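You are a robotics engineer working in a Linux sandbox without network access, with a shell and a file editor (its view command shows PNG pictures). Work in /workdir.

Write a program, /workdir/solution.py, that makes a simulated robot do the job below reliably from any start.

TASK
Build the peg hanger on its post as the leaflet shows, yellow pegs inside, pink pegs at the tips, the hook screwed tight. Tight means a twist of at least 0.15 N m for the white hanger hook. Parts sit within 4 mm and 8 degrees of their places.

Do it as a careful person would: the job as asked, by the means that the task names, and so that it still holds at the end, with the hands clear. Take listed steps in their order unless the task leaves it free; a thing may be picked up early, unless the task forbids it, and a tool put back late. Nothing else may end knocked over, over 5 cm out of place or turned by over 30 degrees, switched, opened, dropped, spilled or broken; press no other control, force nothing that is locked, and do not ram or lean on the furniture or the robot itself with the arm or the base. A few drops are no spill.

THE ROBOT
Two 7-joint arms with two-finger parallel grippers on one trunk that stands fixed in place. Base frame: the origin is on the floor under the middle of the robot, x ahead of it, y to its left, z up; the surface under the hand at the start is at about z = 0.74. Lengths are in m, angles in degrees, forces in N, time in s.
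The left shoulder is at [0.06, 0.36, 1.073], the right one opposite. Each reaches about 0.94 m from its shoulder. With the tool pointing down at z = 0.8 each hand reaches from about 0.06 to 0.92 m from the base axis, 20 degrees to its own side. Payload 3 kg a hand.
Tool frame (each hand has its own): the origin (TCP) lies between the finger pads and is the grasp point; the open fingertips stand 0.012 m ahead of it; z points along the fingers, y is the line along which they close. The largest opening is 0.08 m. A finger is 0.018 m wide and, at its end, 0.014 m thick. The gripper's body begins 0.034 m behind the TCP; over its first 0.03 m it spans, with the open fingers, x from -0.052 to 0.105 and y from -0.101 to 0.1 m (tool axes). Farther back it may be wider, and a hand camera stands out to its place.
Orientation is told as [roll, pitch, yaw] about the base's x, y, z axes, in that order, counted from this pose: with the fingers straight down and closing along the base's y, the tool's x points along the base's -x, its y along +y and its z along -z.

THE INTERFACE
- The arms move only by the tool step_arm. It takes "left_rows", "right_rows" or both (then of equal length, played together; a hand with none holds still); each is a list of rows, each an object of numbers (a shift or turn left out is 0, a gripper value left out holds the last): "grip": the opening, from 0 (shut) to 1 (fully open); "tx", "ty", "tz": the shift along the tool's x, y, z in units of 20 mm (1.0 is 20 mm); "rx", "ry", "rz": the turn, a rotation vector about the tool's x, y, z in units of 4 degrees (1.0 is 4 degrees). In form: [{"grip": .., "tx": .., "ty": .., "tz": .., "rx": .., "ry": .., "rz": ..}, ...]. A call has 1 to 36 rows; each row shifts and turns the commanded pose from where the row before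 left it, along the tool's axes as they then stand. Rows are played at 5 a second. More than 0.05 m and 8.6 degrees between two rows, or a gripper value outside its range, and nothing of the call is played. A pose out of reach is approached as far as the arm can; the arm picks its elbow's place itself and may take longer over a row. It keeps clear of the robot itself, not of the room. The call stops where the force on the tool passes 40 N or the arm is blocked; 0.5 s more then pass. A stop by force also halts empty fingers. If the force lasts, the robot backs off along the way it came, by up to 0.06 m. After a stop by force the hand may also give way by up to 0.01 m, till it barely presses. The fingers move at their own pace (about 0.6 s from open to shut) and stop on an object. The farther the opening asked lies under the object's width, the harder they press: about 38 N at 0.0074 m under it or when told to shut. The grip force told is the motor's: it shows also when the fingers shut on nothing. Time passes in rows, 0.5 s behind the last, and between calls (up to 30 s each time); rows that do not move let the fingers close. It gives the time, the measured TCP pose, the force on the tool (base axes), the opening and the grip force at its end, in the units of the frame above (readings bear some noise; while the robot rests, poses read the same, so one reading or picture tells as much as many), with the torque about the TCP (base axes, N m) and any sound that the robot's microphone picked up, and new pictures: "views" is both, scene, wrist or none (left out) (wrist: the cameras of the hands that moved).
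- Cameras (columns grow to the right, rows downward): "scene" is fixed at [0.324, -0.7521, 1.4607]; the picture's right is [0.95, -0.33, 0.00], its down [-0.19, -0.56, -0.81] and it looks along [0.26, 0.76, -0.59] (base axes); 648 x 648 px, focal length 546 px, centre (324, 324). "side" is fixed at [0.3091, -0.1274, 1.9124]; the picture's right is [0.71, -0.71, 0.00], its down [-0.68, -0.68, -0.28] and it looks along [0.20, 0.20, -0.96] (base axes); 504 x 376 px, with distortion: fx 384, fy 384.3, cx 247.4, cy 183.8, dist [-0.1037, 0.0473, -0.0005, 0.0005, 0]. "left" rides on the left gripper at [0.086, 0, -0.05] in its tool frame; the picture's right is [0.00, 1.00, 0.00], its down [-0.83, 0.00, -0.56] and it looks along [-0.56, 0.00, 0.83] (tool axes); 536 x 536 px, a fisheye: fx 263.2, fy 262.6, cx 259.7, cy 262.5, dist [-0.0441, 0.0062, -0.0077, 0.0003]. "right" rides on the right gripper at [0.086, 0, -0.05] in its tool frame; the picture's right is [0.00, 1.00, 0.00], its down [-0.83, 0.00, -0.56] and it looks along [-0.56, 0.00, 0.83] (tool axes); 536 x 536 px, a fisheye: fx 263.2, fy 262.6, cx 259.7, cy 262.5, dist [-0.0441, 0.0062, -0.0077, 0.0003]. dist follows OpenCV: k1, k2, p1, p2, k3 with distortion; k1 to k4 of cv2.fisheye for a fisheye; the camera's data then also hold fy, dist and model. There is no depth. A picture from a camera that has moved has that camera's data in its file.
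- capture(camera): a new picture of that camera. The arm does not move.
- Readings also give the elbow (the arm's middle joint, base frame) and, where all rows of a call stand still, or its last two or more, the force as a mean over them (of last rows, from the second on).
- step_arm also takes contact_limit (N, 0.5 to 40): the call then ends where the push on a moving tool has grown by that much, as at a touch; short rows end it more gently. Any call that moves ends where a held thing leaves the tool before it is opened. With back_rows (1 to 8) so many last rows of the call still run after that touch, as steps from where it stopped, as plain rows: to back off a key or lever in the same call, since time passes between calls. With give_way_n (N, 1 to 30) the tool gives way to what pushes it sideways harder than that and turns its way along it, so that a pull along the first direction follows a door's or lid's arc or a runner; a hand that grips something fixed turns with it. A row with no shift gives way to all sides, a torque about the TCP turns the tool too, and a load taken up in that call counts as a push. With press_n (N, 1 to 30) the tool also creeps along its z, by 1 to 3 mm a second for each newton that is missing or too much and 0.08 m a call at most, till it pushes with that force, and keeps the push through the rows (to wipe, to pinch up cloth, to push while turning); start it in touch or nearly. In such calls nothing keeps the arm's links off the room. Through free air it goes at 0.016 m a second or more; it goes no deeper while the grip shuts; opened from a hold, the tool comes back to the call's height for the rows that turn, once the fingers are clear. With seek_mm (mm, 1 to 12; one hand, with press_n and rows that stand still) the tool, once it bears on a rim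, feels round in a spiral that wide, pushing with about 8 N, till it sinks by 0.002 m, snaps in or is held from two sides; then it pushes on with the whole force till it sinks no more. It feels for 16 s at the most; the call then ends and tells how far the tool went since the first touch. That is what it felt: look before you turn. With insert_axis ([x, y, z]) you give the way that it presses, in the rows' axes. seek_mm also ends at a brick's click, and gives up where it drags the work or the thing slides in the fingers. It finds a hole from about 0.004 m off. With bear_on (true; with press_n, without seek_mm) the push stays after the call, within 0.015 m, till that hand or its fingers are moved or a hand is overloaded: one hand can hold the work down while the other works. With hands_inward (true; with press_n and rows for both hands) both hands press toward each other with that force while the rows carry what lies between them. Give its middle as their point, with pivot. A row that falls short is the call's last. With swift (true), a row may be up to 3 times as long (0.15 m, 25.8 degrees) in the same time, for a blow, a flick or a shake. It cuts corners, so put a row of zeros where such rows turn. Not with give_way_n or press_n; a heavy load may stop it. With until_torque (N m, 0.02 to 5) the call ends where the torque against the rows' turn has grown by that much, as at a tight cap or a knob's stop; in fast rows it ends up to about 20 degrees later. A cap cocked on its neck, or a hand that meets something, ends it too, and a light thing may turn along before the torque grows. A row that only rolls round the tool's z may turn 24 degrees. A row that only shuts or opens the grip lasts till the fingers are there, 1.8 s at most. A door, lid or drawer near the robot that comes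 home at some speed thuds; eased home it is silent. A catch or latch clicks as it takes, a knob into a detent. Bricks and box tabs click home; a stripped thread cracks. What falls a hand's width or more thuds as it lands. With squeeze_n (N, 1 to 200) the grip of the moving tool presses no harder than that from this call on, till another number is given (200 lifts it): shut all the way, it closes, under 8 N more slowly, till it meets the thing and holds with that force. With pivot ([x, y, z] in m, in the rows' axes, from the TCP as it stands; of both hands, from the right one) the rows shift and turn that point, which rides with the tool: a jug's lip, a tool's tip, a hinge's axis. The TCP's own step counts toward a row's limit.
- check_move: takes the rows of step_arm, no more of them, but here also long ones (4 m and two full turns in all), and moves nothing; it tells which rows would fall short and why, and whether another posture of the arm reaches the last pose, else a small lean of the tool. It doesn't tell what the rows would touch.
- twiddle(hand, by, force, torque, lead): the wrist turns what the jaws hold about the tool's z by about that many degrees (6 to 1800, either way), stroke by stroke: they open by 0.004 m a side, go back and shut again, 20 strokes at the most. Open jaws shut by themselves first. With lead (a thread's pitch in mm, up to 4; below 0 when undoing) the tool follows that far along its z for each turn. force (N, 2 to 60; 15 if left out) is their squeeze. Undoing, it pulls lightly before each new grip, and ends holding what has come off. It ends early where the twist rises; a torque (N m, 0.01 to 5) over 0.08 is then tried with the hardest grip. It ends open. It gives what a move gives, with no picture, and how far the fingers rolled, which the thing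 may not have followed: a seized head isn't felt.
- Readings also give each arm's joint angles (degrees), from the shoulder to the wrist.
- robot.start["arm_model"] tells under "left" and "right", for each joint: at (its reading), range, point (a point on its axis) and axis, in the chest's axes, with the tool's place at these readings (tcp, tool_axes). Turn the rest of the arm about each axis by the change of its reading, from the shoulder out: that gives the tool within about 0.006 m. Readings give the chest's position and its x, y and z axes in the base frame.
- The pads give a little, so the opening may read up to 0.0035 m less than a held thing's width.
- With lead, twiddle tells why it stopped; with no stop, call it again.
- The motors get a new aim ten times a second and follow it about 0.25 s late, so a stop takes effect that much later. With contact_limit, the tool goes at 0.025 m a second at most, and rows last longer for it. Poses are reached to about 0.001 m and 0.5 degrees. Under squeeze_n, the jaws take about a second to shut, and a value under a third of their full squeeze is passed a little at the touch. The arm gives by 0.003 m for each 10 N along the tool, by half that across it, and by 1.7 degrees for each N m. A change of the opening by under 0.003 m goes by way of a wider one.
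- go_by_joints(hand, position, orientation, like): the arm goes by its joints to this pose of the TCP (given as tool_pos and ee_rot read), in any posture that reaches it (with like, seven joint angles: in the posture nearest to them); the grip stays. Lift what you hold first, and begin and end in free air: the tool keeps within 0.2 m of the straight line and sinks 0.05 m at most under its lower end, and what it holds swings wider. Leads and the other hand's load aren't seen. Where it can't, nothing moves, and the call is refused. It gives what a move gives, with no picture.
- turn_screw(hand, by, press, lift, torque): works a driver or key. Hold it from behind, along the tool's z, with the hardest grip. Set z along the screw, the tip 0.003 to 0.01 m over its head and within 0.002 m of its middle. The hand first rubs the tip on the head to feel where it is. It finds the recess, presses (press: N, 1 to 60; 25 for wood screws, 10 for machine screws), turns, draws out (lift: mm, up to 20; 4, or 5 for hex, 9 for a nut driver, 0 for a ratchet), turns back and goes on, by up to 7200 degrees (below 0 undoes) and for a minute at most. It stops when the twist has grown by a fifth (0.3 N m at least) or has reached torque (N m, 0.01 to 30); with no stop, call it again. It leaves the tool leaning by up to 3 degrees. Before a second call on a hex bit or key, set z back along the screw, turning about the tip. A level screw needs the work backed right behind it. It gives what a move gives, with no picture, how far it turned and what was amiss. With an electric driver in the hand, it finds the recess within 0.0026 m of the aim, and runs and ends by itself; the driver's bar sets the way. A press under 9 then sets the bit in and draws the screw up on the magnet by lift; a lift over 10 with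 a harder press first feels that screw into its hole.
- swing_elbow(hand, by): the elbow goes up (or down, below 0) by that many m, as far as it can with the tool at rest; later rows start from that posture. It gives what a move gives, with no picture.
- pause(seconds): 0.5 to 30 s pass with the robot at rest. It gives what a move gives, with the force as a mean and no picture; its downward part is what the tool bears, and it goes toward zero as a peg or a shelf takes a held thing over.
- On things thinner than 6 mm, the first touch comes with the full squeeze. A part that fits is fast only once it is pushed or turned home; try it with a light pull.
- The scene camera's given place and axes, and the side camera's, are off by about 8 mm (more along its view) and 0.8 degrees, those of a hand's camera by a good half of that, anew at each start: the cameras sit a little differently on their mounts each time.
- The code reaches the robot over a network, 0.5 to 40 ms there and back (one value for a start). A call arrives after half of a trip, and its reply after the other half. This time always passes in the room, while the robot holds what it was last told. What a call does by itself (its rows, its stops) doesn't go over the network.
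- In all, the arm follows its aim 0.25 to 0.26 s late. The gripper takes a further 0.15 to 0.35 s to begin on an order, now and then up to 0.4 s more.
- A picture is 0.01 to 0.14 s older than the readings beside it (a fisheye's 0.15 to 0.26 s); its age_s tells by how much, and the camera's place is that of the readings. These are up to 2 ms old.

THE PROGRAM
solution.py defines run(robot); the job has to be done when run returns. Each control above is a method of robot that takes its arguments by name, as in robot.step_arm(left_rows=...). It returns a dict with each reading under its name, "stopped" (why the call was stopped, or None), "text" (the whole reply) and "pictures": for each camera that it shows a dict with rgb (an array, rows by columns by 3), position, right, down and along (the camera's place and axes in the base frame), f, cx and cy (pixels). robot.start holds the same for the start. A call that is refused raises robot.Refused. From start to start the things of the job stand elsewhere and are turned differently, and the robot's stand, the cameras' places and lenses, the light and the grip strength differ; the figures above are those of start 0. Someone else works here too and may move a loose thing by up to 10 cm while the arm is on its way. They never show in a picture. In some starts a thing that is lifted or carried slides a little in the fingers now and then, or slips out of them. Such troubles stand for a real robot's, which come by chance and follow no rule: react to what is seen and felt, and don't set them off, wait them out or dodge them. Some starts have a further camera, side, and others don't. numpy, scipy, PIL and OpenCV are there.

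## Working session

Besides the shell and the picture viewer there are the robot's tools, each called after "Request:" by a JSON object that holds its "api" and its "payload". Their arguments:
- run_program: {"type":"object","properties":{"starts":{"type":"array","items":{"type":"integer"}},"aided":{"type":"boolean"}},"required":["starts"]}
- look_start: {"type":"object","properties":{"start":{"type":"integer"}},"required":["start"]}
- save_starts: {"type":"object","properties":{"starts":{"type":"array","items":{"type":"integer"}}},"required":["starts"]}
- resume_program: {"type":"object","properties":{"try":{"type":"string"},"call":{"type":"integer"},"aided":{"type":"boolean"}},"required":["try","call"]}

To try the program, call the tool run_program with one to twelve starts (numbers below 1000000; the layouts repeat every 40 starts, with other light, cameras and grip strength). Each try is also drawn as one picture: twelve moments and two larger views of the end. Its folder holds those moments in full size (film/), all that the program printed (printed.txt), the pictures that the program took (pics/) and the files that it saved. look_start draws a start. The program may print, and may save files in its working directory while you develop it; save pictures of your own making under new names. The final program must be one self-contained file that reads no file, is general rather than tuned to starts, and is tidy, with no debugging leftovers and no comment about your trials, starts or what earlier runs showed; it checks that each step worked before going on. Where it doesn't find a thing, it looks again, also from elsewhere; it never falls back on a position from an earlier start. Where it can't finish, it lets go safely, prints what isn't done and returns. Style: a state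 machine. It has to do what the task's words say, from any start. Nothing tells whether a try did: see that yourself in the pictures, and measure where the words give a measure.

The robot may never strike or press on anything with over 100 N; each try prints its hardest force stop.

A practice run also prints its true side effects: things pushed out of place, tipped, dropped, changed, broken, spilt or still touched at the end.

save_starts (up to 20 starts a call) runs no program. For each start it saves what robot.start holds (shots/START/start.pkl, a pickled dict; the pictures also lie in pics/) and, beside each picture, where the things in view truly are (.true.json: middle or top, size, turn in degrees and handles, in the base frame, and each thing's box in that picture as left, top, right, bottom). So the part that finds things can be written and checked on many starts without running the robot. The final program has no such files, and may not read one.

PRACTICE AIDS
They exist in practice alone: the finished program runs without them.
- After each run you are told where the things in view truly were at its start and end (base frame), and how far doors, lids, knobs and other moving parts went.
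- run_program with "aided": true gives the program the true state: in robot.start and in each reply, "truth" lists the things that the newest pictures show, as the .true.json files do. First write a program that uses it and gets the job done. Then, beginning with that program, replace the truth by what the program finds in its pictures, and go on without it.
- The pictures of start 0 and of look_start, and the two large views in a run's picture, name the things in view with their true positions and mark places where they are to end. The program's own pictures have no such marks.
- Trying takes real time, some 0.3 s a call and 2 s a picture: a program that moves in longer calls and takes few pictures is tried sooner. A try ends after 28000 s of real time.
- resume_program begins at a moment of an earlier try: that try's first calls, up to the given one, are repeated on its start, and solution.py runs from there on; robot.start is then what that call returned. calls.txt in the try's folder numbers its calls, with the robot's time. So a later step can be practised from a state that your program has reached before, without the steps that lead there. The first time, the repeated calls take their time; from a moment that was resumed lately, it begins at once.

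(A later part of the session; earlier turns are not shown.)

```bash
cd /workdir && cat src/40_hand*
```

```text
# ---------------------------------------------------------------- the hands

ROW_KEYS = ("tx", "ty", "tz", "rx", "ry", "rz")
FULL_OPENING = 0.08
REACH = (0.26, 0.708)
ROLL_LIMIT = 152
ELBOW_ROOM = 0.11


class Dropped(Setback):
    """The held part has left the fingers."""


class Rig:
    """The robot and its newest readings."""

    def __init__(self, robot):
        self.robot, self.readings = robot, robot.start

    def call(self, control, **arguments):
        try:
            self.readings = getattr(self.robot, control)(**arguments)
        except self.robot.Refused as refusal:
            raise Setback(f"{control} was refused: {refusal}") from None
        return self.readings["stopped"]


class Linkage:
    """An arm's joints. Like the robot, it follows a path with the least joint motion."""

    def __init__(self, model, chest):
        self.zero, self.ranges = np.array(model["at"]), np.array(model["range"])
        self.points, self.axes = carried(chest, model["point"]), unit(np.array(model["axis"]) @ chest[:3, :3].T)
        self.tool = chest @ framed(model["tcp"], model["tool_axes"])

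    def frames(self, joints):
        """The tool's pose, the joints' places and the Jacobian."""
        moved, points, axes = EYE, [], []
        for point, axis, angle in zip(self.points, self.axes, joints - self.zero):
            points.append(carried(moved, point))
            axes.append(moved[:3, :3] @ axis)
            moved = moved @ shift(*point) @ turn(*axis * angle) @ shift(*-point)
        tool = moved @ self.tool
        return tool, np.array(points), np.c_[np.cross(axes, spot(tool) - points), axes].T

    def follow(self, joints, pose):
        for share in (0.5, 1, 1):
            tool, _, jacobian = self.frames(joints)
            miss = np.r_[spot(pose) - spot(tool), np.radians(rotation_of(pose @ inverse(tool)))]
            step = jacobian.T @ np.linalg.solve(jacobian @ jacobian.T + 1e-4 * np.eye(6), miss)
            joints = joints + share * np.degrees(step)
        return joints

    def swings(self, joints, way):
        """The postures that the elbow passes as it swings one way with the tool at rest."""
        tool, postures, last = self.frames(joints)[0], [], way * np.array([1, 0, -1, 0, 1, 0, 0])
        for _ in range(10):
            idle = np.linalg.svd(self.frames(joints)[2])[2][-1]
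            last = idle * np.sign(idle @ last)
            joints = self.follow(joints + 15 * last, tool)
            postures.append(joints)
        return postures

    def postures(self, joints, poses):
        return list(itertools.accumulate(poses, self.follow, initial=joints))[1:]

    def elbow(self, joints):
        return self.frames(joints)[1][3]

    def unease(self, joints, wall):
        """Over 1 where the elbow leans far or nears the wall, or where a joint nears its end."""
        shoulder, elbow, wrist = self.frames(joints)[1][[0, 3, 4]]
        side = unit(np.cross(wrist - shoulder, [0, 0, 1]))
        lean = abs(side @ (elbow - shoulder)) / (norm(np.cross(elbow - shoulder, unit(wrist - shoulder))) + 0.03)
        spare = np.delete(np.minimum(joints - self.ranges[:, 0], self.ranges[:, 1] - joints), 3).min()
        return max(lean / 0.45, abs(joints[[0, 2]]).max() / 95, (20 - spare) / 12, (elbow[1] - wall + 0.16) / 0.045)


class Hand:
    """One arm with its gripper and camera. The aim is the pose last asked of it."""

    def __init__(self, rig, side):
        self.rig, self.side = rig, side
        self.sign = 1 if side == "left" else -1
        start = rig.readings
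        self.linkage = Linkage(start["arm_model"][side], framed(start["chest position"], start["chest axes"]))
        self.shoulder = self.linkage.points[0]
        self.mount, self.wood, self.aim = MOUNT, None, self.pose
        self.load, self.hold, self.tare, self.active = None, None, np.zeros(3), True

    def reading(self, name):
        return np.array(self.rig.readings[f"{self.side}_{name}"])

    @property
    def pose(self):
        pose = shift(*self.reading("tool_pos"))
        pose[:3, :3] = Rotation.from_euler("xyz", self.reading("ee_rot"), degrees=True).as_matrix()
        return pose @ DOWN

    @property
    def width(self):
        return float(self.reading("gripper_width"))

    @property
    def force(self):
        """The force on the tool; a steady mean if the hand has just rested."""
        return self.reading("mean force" if f"{self.side}_mean force" in self.rig.readings else "wrist_force")

    def wrist(self, tool):
        """Where the wrist is for a tool pose, and the last joint's turn from mid-range."""
        axis = tool[:3, 2]
        knuckle = spot(tool) - 0.2104 * axis
        ray = knuckle - self.shoulder
        outward = unit(ray - (ray @ axis) * axis)
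        roll = np.degrees(np.arctan2(-outward @ tool[:3, 1], -outward @ tool[:3, 0]))
        return knuckle - 0.088 * outward, wrapped(roll + 45 * self.sign)

    def strain(self, tool):
        """Zero for an easy pose, growing toward the arm's limits, infinite beyond them."""
        wrist, roll = self.wrist(tool)
        stretch = norm(wrist - self.shoulder)
        if not REACH[0] < stretch < REACH[1] or abs(roll) > ROLL_LIMIT or lean_of(tool @ DOWN) > 78:
            return np.inf
        return max(0.0, stretch - REACH[1] + 0.04) / 0.02 + max(0.0, abs(roll) - ROLL_LIMIT + 20) / 20

    def within_reach(self, tool):
        wrist, roll = self.wrist(tool)
        return REACH[0] - 0.01 < norm(wrist - self.shoulder) < REACH[1] + 0.006 and abs(roll) < ROLL_LIMIT + 8

    def attitude(self, tool):
        """A pose as position, lean and a heading that is counted within the wrist's range."""
        hinge = np.cross([0, 0, -1], tool[:3, 2])
        lean = unit(hinge) * lean_of(tool @ DOWN)
        heading = yaw_of(turn(*-lean) @ tool @ DOWN)
        ray = spot(tool) - self.shoulder
        expected = np.degrees(np.arctan2(ray[1], ray[0])) + self.wrist(tool)[1] - 45 * self.sign
        return np.r_[spot(tool), lean, expected + wrapped(heading - expected)]

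    def line(self, start, end, stride=0.04, twist=7.5):
        """The poses along the straight way from one pose to another."""
        states = self.attitude(start), self.attitude(end)
        change = states[1] - states[0]
        count = int(max(norm(change[:3]) / stride, np.hypot(norm(change[3:6]), change[6]) / twist) + 0.999)
        return [shift(*state[:3]) @ turn(*state[3:6]) @ turn(z=state[6]) @ DOWN
                for state in np.linspace(*states, max(count, 1) + 1)[1:]]

    def play(self, poses, opening=None, **options):
        """Goes through the poses; returns why it was stopped, if it was."""
        for done in range(0, len(poses), 36):
            rows = []
            for pose in poses[done:done + 36]:
                step = inverse(self.aim) @ pose
                rows.append(dict(zip(ROW_KEYS, np.r_[spot(step) / 0.02, rotation_of(step) / 4].round(5).tolist())))
                self.aim = pose
            if opening is not None:
                rows[0]["grip"] = float(opening / FULL_OPENING)
            stopped = self.rig.call("step_arm", **{self.side + "_rows": rows}, **options)
            distance, angle = apart(self.aim, self.pose)
            if not stopped and (distance > 4 * MM or angle > 1.5): log("  SHORT", round(distance / MM, 1), round(angle, 1), [l[:150] for l in self.rig.readings["text"].split("\n") if not l.startswith(("left_", "right_", "chest", "time"))])  #DEV
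            if stopped or distance > 4 * MM or angle > 1.5:
                self.aim = self.pose
            self.check_load()
            if stopped:
                return stopped
        return None

    def unload(self):
        """Notes that the load stays where it is now; returns it."""
        part, self.load = self.load, None
        part.pose = self.pose @ self.hold
        return part

    def check_load(self):
        if self.load is not None and self.width < 3 * MM:
            raise Dropped(f"the {self.load.shape.name} slipped out")

    def fly(self, poses, opening=None):
        """Goes through poses in free air."""
        stopped = self.play(poses, opening)
        if stopped or apart(self.pose, poses[-1])[0] > 0.012:
            raise Setback(f"the {self.side} hand did not arrive ({stopped})")

    def go(self, goal, opening=None, stride=0.04):
        self.fly(self.line(self.aim, goal, stride), opening)

    def travel(self, space, goal, opening=None):
        """Goes to a goal by a free way, and stops to set the elbow where it would drift too far."""
        width = opening or self.width
        corners = [self.aim, *space.route(self, goal, width)]
        poses = [pose for start, end in zip(corners, corners[1:]) for pose in self.line(start, end)]

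        def unease(joints, count):
            way = [self.aim, *poses, raised(goal, -0.04)][:count + 2]
            return max(self.linkage.unease(posture, space.walls[1]) for posture in self.linkage.postures(joints, way))

        def roomy(pose):
            return space.travel_gap(self, pose, width) > 0.02

        while poses:
            joints, count = self.reading("joint angles"), len(poses)
            if unease(joints, count) > 1:
                count = next((n for n in range(6 if roomy(self.aim) else 1, count) if roomy(poses[n - 1])), count)
                if roomy(self.aim) and unease(joints, count + 2) > 1:
                    self.swing_elbow(lambda posture: unease(posture, count + 4))
                ahead = self.linkage.postures(self.reading("joint angles"), poses[:count])
                limit = max(space.walls[1] - ELBOW_ROOM, self.linkage.elbow(joints)[1] + 5 * MM)
                count = next((n for n, posture in enumerate(ahead) if self.linkage.elbow(posture)[1] > limit), count)
                if not count:
                    raise Setback("the elbow would come too near the wall")
            self.fly(poses[:count], opening)
            del poses[:count]

    def swing_elbow(self, unease):
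        joints = self.reading("joint angles")
        swings = [self.linkage.swings(joints, way) for way in (1, -1)]
        options = [swing[:count] for swing in swings for count in range(1, len(swing) + 1)]
        best = min([[joints]] + options, key=lambda postures: unease(postures[-1]) + 0.02 * len(postures))
        log("swing", self.side, len(best), round(unease(joints), 2), round(unease(best[-1]), 2))  #DEV
        for posture in best[::-3][::-1]:
            self.rig.call("go_by_joints", hand=self.side, like=posture.tolist(),
                          position=self.reading("tool_pos").tolist(), orientation=self.reading("ee_rot").tolist())
        self.aim = self.pose

    def feel(self, goal, stride, limit):
        """Goes to a goal unless it touches something on the way; returns whether it did."""
        for _ in range(2):
            if not self.play(self.line(self.aim, goal, stride), contact_limit=limit):
                return False
            if norm(self.push()) > 0.8:
                break
        return True

    def push(self):
        """The steady force on the tool, beyond what it bore in free air."""
        self.rest()
        return self.force - self.tare

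    def corrected(self, target, point):
        """The aim that brings a point of the tool most of the way to where it is at the target."""
        miss = carried(target, point) - carried(self.pose, point)
        skew = rotation_of(target @ inverse(self.pose))
        pivot = shift(*carried(self.aim, point))
        return shift(*miss * [0.8, 0.8, 1]) @ pivot @ turn(*0.7 * skew) @ inverse(pivot) @ self.aim

    def settle(self, target, point=(0, 0, 0), tolerance=0.35 * MM):
        for _ in range(4):
            miss = carried(target, point) - carried(self.pose, point)
            if norm(miss * [1, 1, 0.3]) < tolerance and apart(target, self.pose)[1] < 0.6:
                break
            self.play(self.line(self.aim, self.corrected(target, point)))

    def slide(self, target, point, heights, limit):
        """Goes to each of these heights (mm) over a target, which gives way to a push from the side.

        Returns whether something stopped it.
        """
        for height in heights:
            miss, push = carried(self.pose, point) - carried(target, point), (self.force - self.tare) * [1, 1, 0]
            if norm(push) > 2:
                target = shift(*unit(push) * (unit(push) @ miss + 0.15 * MM * norm(push))) @ target
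            stride = MM if abs(miss[2] / MM - height) < 8.5 else 3 * MM
            touched = self.feel(self.corrected(raised(target, height * MM), point), stride, limit)
            log("    slide", round(height, 1), ((carried(self.pose, point) - carried(target, point)) / MM).round(1), (self.force - self.tare).round(1), touched)  #DEV
            if touched or abs(self.force[2] - self.tare[2]) > limit + 1:
                return True
        return False

    def draw_out(self, height):
        """Lifts the load, unless something comes up with it; returns whether it came free."""
        start, heights = self.pose, np.linspace(0, height / MM, int(height / 0.012) + 2)[1:]
        return not any(self.slide(start, (0, 0, 0), [height], 4) or self.push()[2] < -1.3 for height in heights)

    def roll(self, angle, stride, **options):
        """Turns about the tool's axis, clockwise as seen from behind; returns whether it was stopped."""
        angles = np.linspace(0, angle, int(abs(angle) / stride + 0.999) + 1)[1:]
        return self.play([self.aim @ turn(z=angle) for angle in angles], **options) is not None

    def seek(self):
        """Feels round for the way in, then pushes home."""
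        down = (self.aim[:3, :3].T @ [0, 0, -1]).tolist()
        self.rig.call("step_arm", **{self.side + "_rows": [{}] * 3}, press_n=3, seek_mm=3, insert_axis=down)
        self.aim = self.pose
        self.check_load()

    def rub(self, step):
        """Moves along the table while the fingertips press down."""
        down = (self.aim[:3, :3].T @ [0, 0, -1]).tolist()
        way = self.line(self.aim, shift(*step) @ self.aim, 4 * MM)
        self.play([self.aim] * 3 + way, press_n=4, insert_axis=down)
        self.aim = self.pose

    def grip(self, opening):
        self.rig.call("step_arm", **{self.side + "_rows": [{"grip": float(opening / FULL_OPENING)}]})

    def rest(self):
        self.rig.call("pause", seconds=0.5)
        self.check_load()

    def look(self):
        self.rest()
        if self.load is not None:
            self.load.pose = self.pose @ self.hold
        self.tare = self.force
        view = View(self.rig.robot.capture(camera=self.side)["pictures"][self.side], self)
        if self.wood is None:
            self.wood = view.wood
        return view
```

```bash
cd /workdir && cat src/50_plan*
```

```text
# ---------------------------------------------------------------- the room

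def find_wall(view, axis, along, across):
    """The foot of a wall: where the wood gives way to a bluer tone."""
    points = np.full((len(along), len(across), 3), TABLE)
    points[..., axis], points[..., 1 - axis] = along[:, None], across
    seen = view.shows(points.reshape(-1, 3)).reshape(points.shape[:2])
    rows = seen.mean(1) > 0.4
    blue = np.percentile(np.where(seen, sample(view.tone, view.project(points))[..., 2], 9), 20, axis=1)[rows]
    wood = blue < (np.median(blue[:40]) + np.median(blue[-15:])) / 2
    return along[rows][wood].max() if wood.any() else along[-1]


def find_leaflet(views, low, high):
    """Where between two lines of y a leaflet stands, white within its edges and less so around them."""
    ring = np.concatenate([np.linspace(start, end, 10, False)
                           for start, end in zip(oblong(2, 2), np.roll(oblong(2, 2), 1, 0))])
    probes = np.concatenate([stacked(ring * np.add([148.5, 210], margin) + [148.5, 0], [0])
                             for margin in (-9, -22, 9, 22)])
    poses = [shift(x, y, TABLE) @ turn(z=yaw) for x in np.arange(0.74, 1.0, 0.012)
             for y in np.arange(low, high, 0.015) for yaw in range(-15, 16, 3)]
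    points = np.array([carried(pose @ SHEET, probes * MM) for pose in poses])
    signs = np.repeat([1, -1], len(probes) // 2)
    scores = sum(view.likeness("white", view.project(points)) @ signs for view in views)
    return fit(LEAFLET, poses[scores.argmax()], views, (8, 8, 3, 0, 0, 2))


# ---------------------------------------------------------------- keeping clear

HAND_BULK = np.array([[[-31, -104, -120], [31, 104, -60]], [[-56, -21, -88], [-28, 21, -43]],
                      [[72, -21, -89], [113, 21, -42]], [[28, -8, -103], [82, 8, -63]],
                      [[-47, -47, -260], [47, 47, -117]], [[-26, -96, -165], [26, 96, -117]]]) * MM
WRIST_RADIUS = 0.085
FINGERS = slice(-6, None)


@functools.cache
def hand_boxes(millimetres):
    """The hand as boxes; the last six are the fingers, with room to spare sideways."""
    boxes = np.r_[HAND_BULK, gripper_shape(millimetres * MM).boxes()]
    boxes[FINGERS] += np.array([[-1, -1, 0], [1, 1, 0]]) * MM
    return boxes


def backed(tool, pose, distance):
    """A tool pose on its way to a part in this pose: from above if that is upright, else along the fingers."""
    return raised(tool, distance) if lean_of(pose) < 20 else tool @ shift(z=-distance)


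class Space:
    """The free space between the walls (x of the back one, y of the left one) and some things."""

    def __init__(self, walls, things):
        self.walls = walls
        self.points = np.concatenate([np.zeros((0, 3))] + [thing.points() for thing in things])

    def near(self, low, high):
        return self.points[((self.points > low - 0.03) & (self.points < high + 0.03)).all(1)]

    def box_gaps(self, boxes, pose):
        """Each box's distance from the nearest thing or wall, and its height over the table."""
        middles = carried(pose, boxes.mean(1))
        spans = np.ptp(boxes, axis=1) / 2 @ abs(pose[:3, :3]).T
        low, high = middles - spans, middles + spans
        gaps = np.minimum((self.walls - high[:, :2]).min(1), 0.03)
        near = self.near(low.min(0), high.max(0))
        if len(near):
            local = carried(inverse(pose), near)
            outside = np.maximum(np.maximum(boxes[:, None, 0] - local, local - boxes[:, None, 1]), 0)
            gaps = np.minimum(gaps, np.sqrt(np.einsum("bpk,bpk->bp", outside, outside).min(1)))
        return gaps, low[:, 2] - TABLE

    def part_gap(self, shape, pose):
        """A part's distance from the nearest thing or wall."""
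        corners = carried(pose, np.concatenate(shape.corners))
        near = carried(inverse(pose), self.near(corners.min(0), corners.max(0)))
        gaps = [(near @ normals.T - depths).max(1).min(initial=0.03) for normals, depths, _, _ in shape.solids]
        return min(*gaps, (self.walls - corners[:, :2]).min())

    def hand_gaps(self, hand, tool, opening):
        """The room around the fingers and around the rest of the hand."""
        gaps = np.minimum(*self.box_gaps(hand_boxes(round(opening / MM)), tool))
        wrist = hand.wrist(tool)[0]
        around = min(*self.walls - wrist[:2], wrist[2] - TABLE, norm(self.points - wrist).min(initial=1)) - WRIST_RADIUS
        return gaps[FINGERS].min(), min(gaps[:-6].min(), around)

    def crowding(self, hand, tool, opening, pose=EYE):
        """What it costs to bring the tool to a part in this pose; infinite where it cannot be done."""
        least = 1.0
        for distance in (0, 0.02, 0.05, 0.08):
            passed = backed(tool, pose, distance)
            if hand.strain(passed) == np.inf:
                return np.inf
            fingers, body = self.hand_gaps(hand, passed, opening)
            least = min(least, body)
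            if fingers < 0.5 * MM or least < 3 * MM:
                return np.inf
        return 3 * max(0.0, 1 - least / 0.012)

    def travel_gap(self, hand, tool, opening):
        gap = min(self.hand_gaps(hand, tool, opening))
        if hand.load is not None:
            shape, pose = hand.load.shape, tool @ hand.hold
            gap = min(gap, self.part_gap(shape, pose), shape.bottom(pose) - TABLE)
        return gap

    def route(self, hand, goal, opening):
        """The corners of a free way from the hand's aim to a goal, with as wide a margin as there is."""
        start = hand.aim
        ends = [(end, self.travel_gap(hand, end, opening)) for end in (start, goal)]
        least = min(0.2 * MM, ends[0][1])
        far = norm(spot(goal)[:2] - spot(start)[:2]) > 0.07
        ways = [out + back[::-1] for out in self.exits(hand, start, far) for back in self.exits(hand, goal, far)]
        ways.sort(key=lambda way: norm(np.diff([spot(pose) for pose in way], axis=0)).sum() + 0.02 * len(way))

        def passable(pose, margin):
            wanted = min([margin] + [gap - MM + 0.1 * apart(end, pose)[0] for end, gap in ends])
            return hand.within_reach(pose) and self.travel_gap(hand, pose, opening) >= max(wanted, least)

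        def free(one, other, margin):
            key = one.tobytes(), other.tobytes(), margin
            if key not in checked:
                checked[key] = all(passable(pose, margin) for pose in hand.line(one, other, 0.015, 10)[::-1])
            return checked[key]

        checked = {}
        for margin, way in itertools.product((0.012, 0.006, 0.003), ways):
            legs = sorted(zip(way, way[1:]), key=lambda leg: norm(spot(leg[0]) - spot(leg[1])))
            if all(free(*leg, margin) for leg in legs):
                return way[1:]
        raise Setback(f"no free way for the {hand.side} hand")

    def exits(self, hand, pose, far):
        """Short ways out of a pose: straight up, or first to one side."""
        lowest = self.box_gaps(hand_boxes(0), pose)[1].min() - 0.025
        if hand.load is not None:
            lowest = min(lowest, hand.load.shape.bottom(pose @ hand.hold) - TABLE)
        least = max(0.0, 0.08 - lowest) if far else 0.0
        ways = [[pose, raised(pose, least + more)] if least + more else [pose]
                for more in (0, 0.025, 0.05, 0.08, 0.12, 0.18)]
        for step in polygon(1, 6):
            near, aside = shift(*0.025 * step) @ pose, shift(*0.13 * step) @ pose
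            ways += [[pose, side, raised(side, least + more)] for side in (near, aside) for more in (0.03, 0.12)]
            ways.append([pose, raised(pose, least + 0.05), raised(aside, least + 0.12)])
        return ways


# ---------------------------------------------------------------- grasps

Grasp = collections.namedtuple("Grasp", "tool width cost drop", defaults=[0.0])
Move = collections.namedtuple("Move", "cost hand part grasp seat goal")
Drag = collections.namedtuple("Drag", "hand part tool step")
SPARE_OPENING = 11 * MM
TILTS = 0, 10, -10, 20, -20, 30, -30, 40, -40


def tip_depth(tilt):
    """How far the fingertips reach below the grasp point (mm)."""
    return 12 * np.cos(np.radians(tilt)) + 9.5 * abs(np.sin(np.radians(tilt)))


def from_above(x, z, heading, tilt, width, cost=0.0):
    tool = shift(x * MM, 0, z * MM) @ turn(z=heading) @ DOWN @ turn(y=tilt)
    return Grasp(tool, width * MM, cost + abs(tilt) / 15 + (tilt / 40) ** 2)


def lying_peg_grasp(heading, tilt):
    """A slanting grasp of a peg's head that keeps the fingers off the table; the peg is let go half way in."""
    width, half = (20.2, 7) if heading % 180 else (14, 10.1)
    sine, cosine = abs(np.sin(np.radians(tilt))), np.cos(np.radians(tilt))
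    tips = shift(np.sign(tilt) * (1.5 - half + 9.5 * cosine) * MM, 0, (9.5 * sine - 4.7) * MM)
    tool = turn(z=heading) @ tips @ DOWN @ turn(y=tilt) @ shift(z=-12 * MM)
    return Grasp(tool, width * MM, 6 + abs(abs(tilt) - 45) / 10, 28 * MM)


def rolled_arm_grasp(roll, x, heading, tilt):
    """A slanting grasp of an arm that lies on its side or its back, to stand it on end."""
    width, half = (9.8, 8) if roll % 180 else (16, 4.9)
    grasp = from_above(x, 1.5 - half + tip_depth(tilt), heading, tilt, width, 2)
    return grasp._replace(tool=shift(z=4.9 * MM) @ turn(x=roll) @ grasp.tool)


def all_round(shape, grasps, step):
    """The grasps turned in steps about the shape's axis, but for those in which the hand would hit the shape."""
    space = Space(np.full(2, np.inf), [Part(shape, EYE)])
    turned = [grasp._replace(tool=turn(z=yaw) @ grasp.tool) for grasp in grasps for yaw in range(0, 360, step)]
    return [grasp for grasp in turned
            if space.box_gaps(hand_boxes(round((grasp.width + SPARE_OPENING) / MM)), grasp.tool)[0].min() > 0]


def hub_grasps():
    """By the pin or by a tab; from the side for a hub that lies upside down."""
    pin = [from_above(0, 36.5 + tip_depth(tilt), 0, tilt, 11.4) for tilt in TILTS]
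    tabs = [from_above(36, 20 + tip_depth(tilt), heading, tilt, 6, 3) for heading in (0, 180) for tilt in TILTS]
    sideways = [from_above(44, 32, heading, sign * tilt, 6, 3)
                for heading, sign in ((0, 1), (180, -1)) for tilt in (90, 104)]
    return all_round(HUB, pin, 20) + all_round(HUB, tabs + sideways, 60)


def arm_grasps():
    bar = [from_above(x, 1.5 + tip_depth(tilt), heading, tilt, 16, (x - 25) / 50 + 0.5 * (heading == 0))
           for x in (25, 45, 70, 95, 112) for heading in (0, 180) for tilt in TILTS]
    socket = [from_above(0.1, 11.3 + tip_depth(tilt), heading, tilt, 21, 1.5)
              for heading in (90, 270) for tilt in TILTS]
    return bar + socket + [rolled_arm_grasp(roll, 88, heading, sign * tilt) for roll in (90, 180, 270)
                           for heading, sign in ((0, 1), (180, -1)) for tilt in (15, 25, 40)]


def hook_grasps():
    """By the ring's wire or across the ring; by the boss for a hook that lies on its side."""
    steep = -95, -80, -65, 65, 80, 95
    wire = [from_above(0, RING, 0, tilt, 8.7) for tilt in TILTS + steep]
    wire = [grasp._replace(tool=grasp.tool @ shift(z=-21.5 * MM)) for grasp in wire]
    ring = [from_above(0, RING + 2, 90, tilt, 50.1, 3) for tilt in TILTS + steep]
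    boss = [from_above(4 * np.sign(tilt), 6.5 + tip_depth(tilt), 0, tilt, 30) for tilt in (-68, 68)]
    return all_round(HOOK, wire + ring, 180) + all_round(HOOK, boss, 20)


def peg_grasps():
    """By the head. For a slot with little room, the peg is let go before it is home."""
    headings = 0, 90, 180, 270
    head = [from_above(0, 1.3 + tip_depth(tilt), heading, tilt, *((20.2, 2.5) if heading % 180 else (14, 0)))
            for heading in headings for tilt in range(-30, 31, 5)]
    early = [grasp._replace(cost=grasp.cost + drop / 9, drop=drop * MM) for grasp in head for drop in (18, 36)]
    return head + early + [lying_peg_grasp(heading, sign * tilt)
                           for heading in headings for sign in (1, -1) for tilt in (30, 40, 50, 60, 75, 90)]


@functools.cache
def grasps_of(shape):
    return {HUB: hub_grasps, ARM: arm_grasps, HOOK: hook_grasps}.get(shape, peg_grasps)()


def presses_on(part):
    """Tool poses in which the shut fingertips hover just over the top of a part, the best first."""
    points, way = part.points(), part.pose[:3, np.ptp(part.shape.cloud, axis=0).argmax()]
    tools = []
    for tilt, share in itertools.product((0, 15, -15, 30, -30, 42), (0, 0.2, -0.2, 0.4, -0.4)):
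        place = part.middle + share * np.ptp(points @ way) * way
        place[2] = points[norm((points - place)[:, :2]) < 0.017, 2].max(initial=place[2]) + 3 * MM
        tips = DOWN @ turn(y=tilt) @ shift(9 * MM * np.sign(tilt), 0, -12 * MM)
        tools += [shift(*place) @ turn(z=heading) @ tips for heading in range(0, 360, 20)]
    return tools


def shunning(tool, shunned):
    """The surcharge for a tool pose that is like those at which something went wrong."""
    return sum(2.0 for other in shunned if norm(spot(tool) - spot(other)) < 0.012 and apart(tool, other)[1] < 16)


def best_move(walls, things, offers, goals, grasps, shunned):
    """The cheapest way for one hand to take one of the offered parts to one of the goals.

    Offers are (cost, hand, part) and goals are (cost, seat, pose of the part).
    """
    options = []
    for (price, hand, part), grasp in itertools.product(offers, grasps):
        taking = price + grasp.cost + hand.strain(part.pose @ grasp.tool)
        if taking < np.inf:
            options += [Move(taking + cost + hand.strain(goal @ grasp.tool), hand, part, grasp, seat, goal)
                        for cost, seat, goal in goals if seat.parent is None or lean_of(grasp.tool @ DOWN) < 62]
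    spaces = {part: Space(walls, [thing for thing in things if thing is not part]) for _, _, part in offers}
    known, best = {}, None

    def crowding(move, pose):
        tool = pose @ move.grasp.tool
        key = move.hand, tool.tobytes()
        if key not in known:
            known[key] = spaces[move.part].crowding(move.hand, tool, move.grasp.width + SPARE_OPENING, pose)
            known[key] += shunning(tool, shunned)
        return known[key]

    for move in sorted(options, key=lambda move: move.cost):
        bound = np.inf if best is None else best.cost
        if move.cost >= bound:
            break
        cost = move.cost + crowding(move, move.part.pose)
        if cost < bound:
            cost += crowding(move, raised(move.goal, min(move.grasp.drop, move.seat.depth)))
            best = move._replace(cost=cost) if cost < bound else best
    return best
```

```bash
cd /workdir && cat src/55_model*
```

```text
# ---------------------------------------------------------------- what is where

STEPS = {HUB: 1, ARM: 6, HOOK: 1, PEGS["yellow"]: 6, PEGS["pink"]: 6}
HOOK_LOOSE, HOOK_TIGHT = 47.2, 38.0
ON_HANGER = (0.7, 1, 0.5, 0.3, 0.5, 1.5)
SEATED = (1, 1, 1.5, 1, 2, 2)
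ASLANT = 55


class Seat:
    """A place on a parent. A part is engaged over the last stretch of its way down, the depth."""

    def __init__(self, parent, place, depth):
        self.parent, self.place, self.depth = parent, place, depth * MM

    @property
    def pose(self):
        return self.place if self.parent is None else self.parent.pose @ self.place

    def poses(self, shape):
        """The poses in which a part fits."""
        if self.parent is None:
            return [self.place]
        upright = shift(*spot(self.pose)) @ turn(z=yaw_of(self.pose))
        return [upright @ turn(z=yaw) for yaw in range(0, 360, 30 if shape is HOOK else shape.period)]

    def holds(self, part):
        """Whether a part is all the way in."""
        relative = inverse(self.pose) @ part.pose
        return norm(spot(relative)[:2]) < 3 * MM and spot(relative)[2] < 3 * MM and lean_of(relative) < 6


class Bench:
    """The room, the post, the rack, the parts and their seats, as far as they are known."""

    def __init__(self):
        self.walls, self.post, self.rack = np.array([2.0, 2.0]), None, None
        self.leaflets, self.parts, self.holes, self.ghosts = [], [], [], []
        self.seats = {shape: [] for shape in STEPS}

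    def things(self, *but):
        everything = self.post, self.rack, *self.leaflets, *self.parts
        return [thing for thing in everything if thing is not None and thing not in but]

    def space(self, *but):
        return Space(self.walls, self.things(*but))

    def around(self, part):
        """The things that may hide some of a part."""
        return [thing for thing in self.things(part) if norm(thing.middle - part.middle) < 0.2]

    def built(self, shape):
        return [part for part in self.parts if part.shape is shape and part.seat in self.seats[shape]]

    def loose(self, shape):
        return [part for part in self.parts if part.shape is shape and part.seat not in self.seats[shape]]

    def vacant(self, seats):
        return [seat for seat in seats if all(part.seat is not seat for part in self.parts)]

    def next_shape(self):
        return next((shape for shape, count in STEPS.items() if len(self.built(shape)) < count), None)

    def set_post(self, pose):
        self.post = Part(POST, pose)
        self.seats[HUB] = [Seat(self.post, shift(z=77.6 * MM) @ turn(z=30), 10.4)]

    def set_rack(self, pose):
        self.rack = Part(RACK, pose)
        self.holes = [Seat(self.rack, hole, PEG_DEPTH) for hole in HOLES]

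    def put(self, part, seat):
        """Notes where a part sits, and the seats that it offers once it is built in."""
        part.seat = seat
        for seats in self.seats.values():
            seats[:] = [other for other in seats if other.parent is not part]
        if part in self.built(HUB):
            self.seats[ARM] = [Seat(part, turn(z=yaw) @ shift(36 * MM, 0, 18 * MM), 18) for yaw in range(0, 360, 60)]
            self.seats[HOOK] = [Seat(part, shift(z=HOOK_LOOSE * MM), 2.5)]
        if part in self.built(ARM):
            for colour, x in SLOTS.items():
                self.seats[PEGS[colour]].append(Seat(part, shift(x * MM, 0, 9.8 * MM), PEG_DEPTH))

    def move(self, part, pose):
        """Gives a part a new pose; what sits in it goes along."""
        for other in self.parts:
            if other.seat is not None and other.seat.parent is part:
                self.move(other, pose @ inverse(part.pose) @ other.pose)
        part.pose = pose

    def refit(self, part, views, spreads, least=SURE):
        """Corrects a part's pose from the views; returns whether they show it."""
        axes = shift(*spot(part.pose)) @ turn(z=yaw_of(part.pose))
        pose, match = fit(part.shape, part.pose, views, spreads, COARSE, self.around(part), axes, 3)
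        log("  refit", part.shape.name, say(pose), "moved", np.round(np.multiply(apart(pose, part.pose), [1000, 1]), 1), "match", round(match, 2))  #DEV
        if match > least:
            self.move(part, pose)
        return match > least

    def rack_top(self):
        return rack_top_shape(tuple(not self.vacant([hole]) for hole in self.holes))

    def refit_rack(self, view):
        others = [thing for thing in self.around(self.rack) if thing.seat not in self.holes]
        pose, match = fit(self.rack_top(), self.rack.pose, [view], (3, 3, 0.3, 0, 0, 2), COARSE, others, rounds=3)
        log("  rack", say(pose), "moved", np.round(np.multiply(apart(pose, self.rack.pose), [1000, 1]), 1), "match", round(match, 2))  #DEV
        if match > 0.4:
            self.move(self.rack, pose)
        return match > 0.4

    def follow_hanger(self, view):
        """Notes how the hanger has turned in its play; returns by how much its tips stand turned counterclockwise."""
        hub, arms = self.built(HUB)[0], self.built(ARM)
        sight = spot(view.camera) - spot(hub.pose)
        if sight[2] < 0.07 or norm(sight[:2]) > 0.3:
            return 0.0
        face = stacked(np.concatenate([oblong(4, 14, x) for x in (30, 42, 78, 90, 118)]), [9.8]) * MM
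        points = carried(inverse(hub.pose), np.concatenate([carried(arm.pose, face) for arm in arms]))
        poses = [hub.pose @ turn(z=yaw) for yaw in np.arange(-9, 9.1, 0.5)]
        scores = [view.likeness("blue", view.project(carried(pose, points))[None]).sum() for pose in poses]
        before, tips = hub.pose, []
        self.move(hub, poses[gaussian_filter1d(scores, 1.5).argmax()])
        for arm in arms:
            pegs = [peg for peg in self.built(PEGS["pink"]) if peg.seat.parent is arm]
            if pegs and self.refit(pegs[0], [view], (2, 2, 0.5, 0.5, 0.5, 2), 0.6):
                tips.append(spot(pegs[0].pose))
            elif not pegs and self.refit(arm, [view], ON_HANGER, 0.6):
                tips.append(carried(arm.pose, [SLOTS["pink"] * MM, 0, 0]))
        if not tips:
            self.move(hub, before)
            return 0.0
        x, y, _ = carried(inverse(self.seats[HUB][0].pose), tips).T
        log("  twist", np.round(wrapped(np.degrees(np.arctan2(y, x)), 60), 1))  #DEV
        return wrapped(np.degrees(np.arctan2(y, x)), 60).mean()

    def thread_left(self):
        """How far the hook still stands above the arms (mm)."""
        return (spot(self.built(HOOK)[0].pose) - spot(self.built(HUB)[0].pose))[2] / MM - HOOK_TIGHT

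    def measure_room(self, left, right):
        """Finds the walls and the leaflets in the two hands' views from their lookouts."""
        self.walls = np.array([find_wall(right[-1], 0, np.arange(0.8, 1.3, 0.002), np.arange(-0.4, -0.08, 0.01)),
                               find_wall(left[-1], 1, np.arange(0.3, 0.8, 0.002), np.arange(0.5, 0.9, 0.01))])
        found = find_leaflet(left + right, -0.1, 0.3), find_leaflet(right, -0.9, -0.5)
        self.leaflets = [Part(LEAFLET, pose) for pose, _ in found]
        log("room", self.walls, [(say(pose), round(match, 2)) for pose, match in found])  #DEV

    def missing(self):
        """How many parts of each shape are not accounted for."""
        counts = {shape: count - sum(part.shape is shape for part in self.parts) for shape, count in STEPS.items()}
        return {shape: count for shape, count in counts.items() if count > 0}

    def forget(self, part):
        """Strikes off a part that is not where it was thought to be, and what was thought to sit in it."""
        for other in [other for other in self.parts if other.seat is not None and other.seat.parent is part]:
            self.forget(other)
        self.put(part, None)
        self.parts.remove(part)

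    def take_stock(self, views, place=None):
        """Adds what the views show of the rack and the missing parts: upright, or near a place in any pose."""
        low, high = (0.3, -0.5), np.minimum(self.walls - 0.02, 1.05)
        if self.rack is None:
            full = rack_top_shape((True,) * len(HOLES))
            found = [item for view in views for item in search(view, full, low, high, self.things())]
            if found:
                self.set_rack(max(found, key=first)[1])
        if self.built(HOOK):
            self.follow_hanger(views[-1])
        for hole in self.vacant(self.holes):
            shape = self.shows_peg(hole, views)
            if shape in self.missing() and place is None:
                self.parts.append(Part(shape, hole.pose, hole))
            elif shape in self.missing():
                self.read_seat(shape, hole, views)
        for shape in self.missing():
            for seat in self.vacant(self.seats[shape]):
                self.read_seat(shape, seat, views)
        for shape, count in self.missing().items():
            if place is not None:
                self.admit(shape, search_around(views, shape, place, self.things(), (TABLE, TABLE + RACK_TOP * MM)))
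            elif shape not in PEGS.values():
                self.admit(shape, [item for view in views for item in search(view, shape, low, high, self.things(), most=count)])

    def shows_peg(self, seat, views):
        """The kind of peg whose head the views show over a hole or a slot, if any."""
        top = carried(seat.pose, stacked(np.r_[oblong(17, 11), oblong(17, 0), oblong(0, 11)], [9.6]) * MM)
        blinds = self.built(HOOK) + self.built(ARM)
        for view in sorted(views, key=lambda view: norm(spot(view.camera) - spot(seat.pose))):
            if view.shows(top).all() and not any(part.hides(top, spot(view.camera), 0.0).any() for part in blinds):
                shares = {colour: view.likeness(colour, view.project(top)[None]).mean() for colour in PEGS}
                colour = max(shares, key=shares.get)
                return PEGS[colour] if shares[colour] > -0.4 else None
        return None

    def read_seat(self, shape, seat, views):
        """Notes a part that is found to sit in its seat."""
        part = Part(shape, seat.pose)
        others = self.around(part)
        fits = [fit(shape, pose, views, SEATED, COARSE[1:], others) for pose in seat.poses(shape)[:6]]
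        part.pose, match = max(fits, key=lambda item: item[1])
        log("  read seat", shape.name, round(match, 2))  #DEV
        if match > SURE + 0.1 and seat.holds(part) and shape in self.missing():
            self.parts.append(part)
            self.put(part, seat)

    def admit(self, shape, found):
        """Takes up the best of the finds that are neither known already nor known to be false."""
        for merit, pose in sorted(found, key=lambda item: -item[0]):
            part = Part(shape, pose)
            known = any(norm(part.middle - other.middle) < 0.025 for other in self.parts if other.shape is shape)
            doubts = sum(norm(part.middle - ghost.middle) < 0.005 for ghost in self.ghosts if ghost.shape is shape)
            if merit > 0.36 + 0.1 * doubts and not known and shape in self.missing():
                log("  found", shape.name, say(pose), round(merit, 2))  #DEV
                self.parts.append(part)

    def find_rack(self, view):
        """Looks for the rack around its last place."""
        shape, middle = self.rack_top(), spot(self.rack.pose)
        others = [thing for thing in self.things(self.rack) if thing.seat not in self.holes]
        chart = Chart(view, shape.colour, middle[:2] - 0.3, middle[:2] + 0.3, TABLE, others)
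        guesses = [chart.best_shift(shape, self.rack.pose @ turn(z=yaw), 0.13)[1] for yaw in range(-42, 43, 6)]
        pose, match = max((fit(shape, guess, [view], ON_TABLE, COARSE, others) for guess in guesses),
                          key=lambda item: item[1])
        log("  find rack", say(pose), round(match, 2))  #DEV
        if match > SURE:
            self.move(self.rack, pose)
        return match > SURE


# ---------------------------------------------------------------- what to move next

def tipped(part):
    return part.shape in (HUB, HOOK) and lean_of(part.pose) > ASLANT - 10


def setting_down(part):
    """How a part is put on the table.

    A peg lies, and an arm that has rolled over is stood on end. A hub or a hook that has
    tipped over is turned back far enough to settle upright by itself.
    """
    if part.shape in PEGS.values():
        return max(part.shape.rests, key=lambda rest: rest[2, :3] @ part.pose[2, :3])
    if part.shape is ARM and lean_of(part.pose) > 50 and abs(part.pose[2, 0]) < 0.7:
        return shift(z=10.4 * MM) @ turn(y=-90)
    if tipped(part):
        pose = turn(*unit(np.cross(part.pose[:3, 2], [0, 0, 1])) * (lean_of(part.pose) - ASLANT)) @ part.pose
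        return raised(pose, -part.shape.bottom(pose))
    return EYE


class Planner:
    """Picks the hand, the part, the grasp and the seat for the next move."""

    def __init__(self, bench, hands):
        self.bench, self.hands, self.shunned = bench, hands, []

    def next_move(self, shape):
        """Parts that lie about go first, the nearest first; of the pegs' slots, the hardest to reach."""
        parts = sorted(self.bench.loose(shape), key=self.distance)
        seats = self.bench.vacant(self.bench.seats[shape])
        strays = [part for part in parts if part.seat is None]
        for part in strays:
            goals = seats + self.bench.vacant(self.bench.holes) * (shape in PEGS.values())
            move = self.direct([part], goals) or self.relayed([part], goals, self.table_seats(part))
            if move:
                return self.rescue(move) or move
        if strays:
            return next(filter(None, map(self.drag, strays)), None)
        moves = [self.direct(parts, [seat]) for seat in seats]
        for seat, move in zip(seats, moves):
            relay = move is None and self.relayed(parts, [seat], self.bench.vacant(self.bench.holes))
            if relay:
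                return relay
        return max(filter(None, moves), key=first, default=None)

    def distance(self, part):
        return norm(part.middle[:2] - self.bench.post.middle[:2])

    def direct(self, parts, seats, surcharges=None, ignored=()):
        if not parts:
            return None
        shape = parts[0].shape
        offers = [(0.5 * (not hand.active) + 4 * min(self.distance(part), 0.25), hand, part)
                  for hand in self.hands for part in parts]
        goals = [(self.hindrance(seat, parts) if surcharges is None else surcharges[seat], seat, pose)
                 for seat in seats for pose in seat.poses(shape)]
        return best_move(self.bench.walls, self.bench.things(*ignored), offers, goals, grasps_of(shape), self.shunned)

    def relayed(self, parts, seats, stops):
        """A move to a stop from which the part can be taken on to one of the seats."""
        shape, onward = parts[0].shape, {}
        for stop in stops:
            move = stop not in seats and self.direct([Part(shape, stop.pose)], seats, ignored=parts[:1] * (len(parts) == 1))
            if move:
                onward[stop] = move.cost
        return self.direct(parts, list(onward), onward)

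    def graspable(self, shape, pose, space, effort=1.5):
        return any(space.crowding(hand, pose @ grasp.tool, grasp.width + SPARE_OPENING, pose) < effort
                   for grasp in grasps_of(shape) for hand in self.hands if hand.strain(pose @ grasp.tool) < effort)

    def rescue(self, move):
        """A move or a drag that first gets a part out of a corner in which this move would shut it."""
        strays = [part for part in self.bench.parts if part.seat is None]
        placed = Part(move.part.shape, move.goal)
        for part in strays:
            if part is move.part or self.distance(part) > 0.3 or move.seat.parent is None:
                continue
            if self.graspable(part.shape, part.pose, Space(self.bench.walls, self.bench.things(part, move.part) + [placed])):
                continue
            stops = self.table_seats(part)
            rescue = self.direct([part], stops, dict.fromkeys(stops, 0.0))
            if not rescue and not self.graspable(part.shape, part.pose, self.bench.space(*strays), np.inf):
                rescue = self.drag(part)
            if rescue:
                return rescue
        return None

    def drag(self, part):
        """A way to pull a part that cannot be gripped toward the open, with the shut fingers on its top."""
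        space = self.bench.space(part)
        opening = np.array([spot(seat.pose)[:2] for seat in self.table_seats(part)] or [[0.45, 0.1]])
        least = min(3 * MM, space.part_gap(part.shape, part.pose) - MM)
        steps = []
        for way, length in itertools.product(polygon(1, 16), (0.04, 0.07, 0.1)):
            sweep = [shift(*way * along) @ part.pose for along in np.arange(0.01, length + MM, 0.01)]
            end = carried(sweep[-1], part.shape.middle)[:2]
            if (end > (0.39, -0.3)).all() and all(space.part_gap(part.shape, pose) >= least for pose in sweep):
                freed = self.graspable(part.shape, shift(*way * length * 0.8) @ part.pose, space)
                steps.append((norm(opening - end).min() + (2 * length - 1) * freed, way * length))
        grips = [(hand, tool) for tool in presses_on(part) for hand in self.hands
                 if hand.strain(tool) < np.inf and space.crowding(hand, tool, 0.0) < np.inf
                 and not shunning(tool, self.shunned)]
        for _, step in sorted(steps, key=first):
            for hand, tool in grips:
                if all(space.crowding(hand, shift(*step * share) @ tool, 0.0) < np.inf for share in np.linspace(1, 0, 6)):
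                    return Drag(hand, part, tool, step)
        return None

    def tow(self):
        """A move that pulls the rack, by one of its pegs, out from under the hanger's tips."""
        rack = self.bench.rack
        axis = carried(inverse(rack.pose), spot(self.bench.post.pose))
        away = (np.clip(axis, RACK.cloud.min(0), RACK.cloud.max(0)) - axis) @ rack.pose[:3, :3].T * [1, 1, 0]
        if norm(away) > 0.162:
            return None
        moves = []
        for peg in (part for part in self.bench.parts if part.seat in self.bench.holes):
            offset = peg.middle - rack.middle
            price = 40 * abs(np.cross(unit(away), offset)[2]) - 10 * unit(away) @ offset
            grasps = [grasp for grasp in grasps_of(peg.shape) if not grasp.drop]
            moves.append(best_move(self.bench.walls, self.bench.things(), [(price, hand, peg) for hand in self.hands],
                                   [(0.0, peg.seat, peg.pose)], grasps, self.shunned))
        move = min(filter(None, moves), key=first, default=None)
        return move and move._replace(goal=shift(*unit(away) * min(0.038, 0.185 - norm(away))) @ move.goal)

    def hindrance(self, seat, parts):
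        """How much an arm in this seat would be in the way of the arms that still lie around."""
        if parts[0].shape is not ARM:
            return 0.0
        middle = carried(seat.pose, ARM.middle)[:2]
        return sum(4 * max(0.0, 1 - norm(other.middle[:2] - middle) / 0.2)
                   for other in self.bench.loose(ARM) if other not in parts)

    def way_out(self, hand, stops):
        """A move that puts the hand's load down in one of these seats, else on the table."""
        part, space = hand.load, self.bench.space(hand.load)
        grasp, moves = Grasp(inverse(hand.hold), hand.width, 0.0, 28 * MM), []
        for stop in stops + self.table_seats(part):
            for goal in stop.poses(part.shape):
                tool = raised(goal, min(grasp.drop, stop.depth) + 2 * MM) @ grasp.tool
                cost = space.crowding(hand, tool, hand.width + SPARE_OPENING, goal) + hand.strain(tool)
                cost += 5 * norm(spot(tool) - spot(hand.pose)) + shunning(tool, self.shunned) + 4 * (stop.parent is None)
                moves.append(Move(cost, hand, part, grasp, stop, goal))
        return min((move for move in moves if move.cost < np.inf), key=first, default=None)

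    def table_seats(self, part):
        """A few roomy places on the table."""
        points = self.bench.space(part).points[:, :2]
        places = np.mgrid[0.43:0.76:0.04, -0.15:0.41:0.04].reshape(2, -1).T
        gaps = np.array([norm(points - place).min() for place in places])
        gaps = np.minimum(gaps, (self.bench.walls - places).min(1) - 0.06)
        gaps = np.minimum(gaps, norm(places - self.bench.post.middle[:2]) - 0.12)
        chosen = []
        for index in np.argsort(0.1 * abs(places[:, 1] - 0.1) - np.minimum(gaps, 0.12)):
            if gaps[index] > 0.075 and len(chosen) < 4 and all(norm(places[index] - other) > 0.09 for other in chosen):
                chosen.append(places[index])
        rest = setting_down(part)
        rest = shift(*-carried(rest, part.shape.middle)[:2]) @ rest
        return [Seat(None, shift(*place, TABLE) @ turn(z=yaw) @ rest, 0)
                for place in chosen for yaw in range(0, 360, 30)]
```

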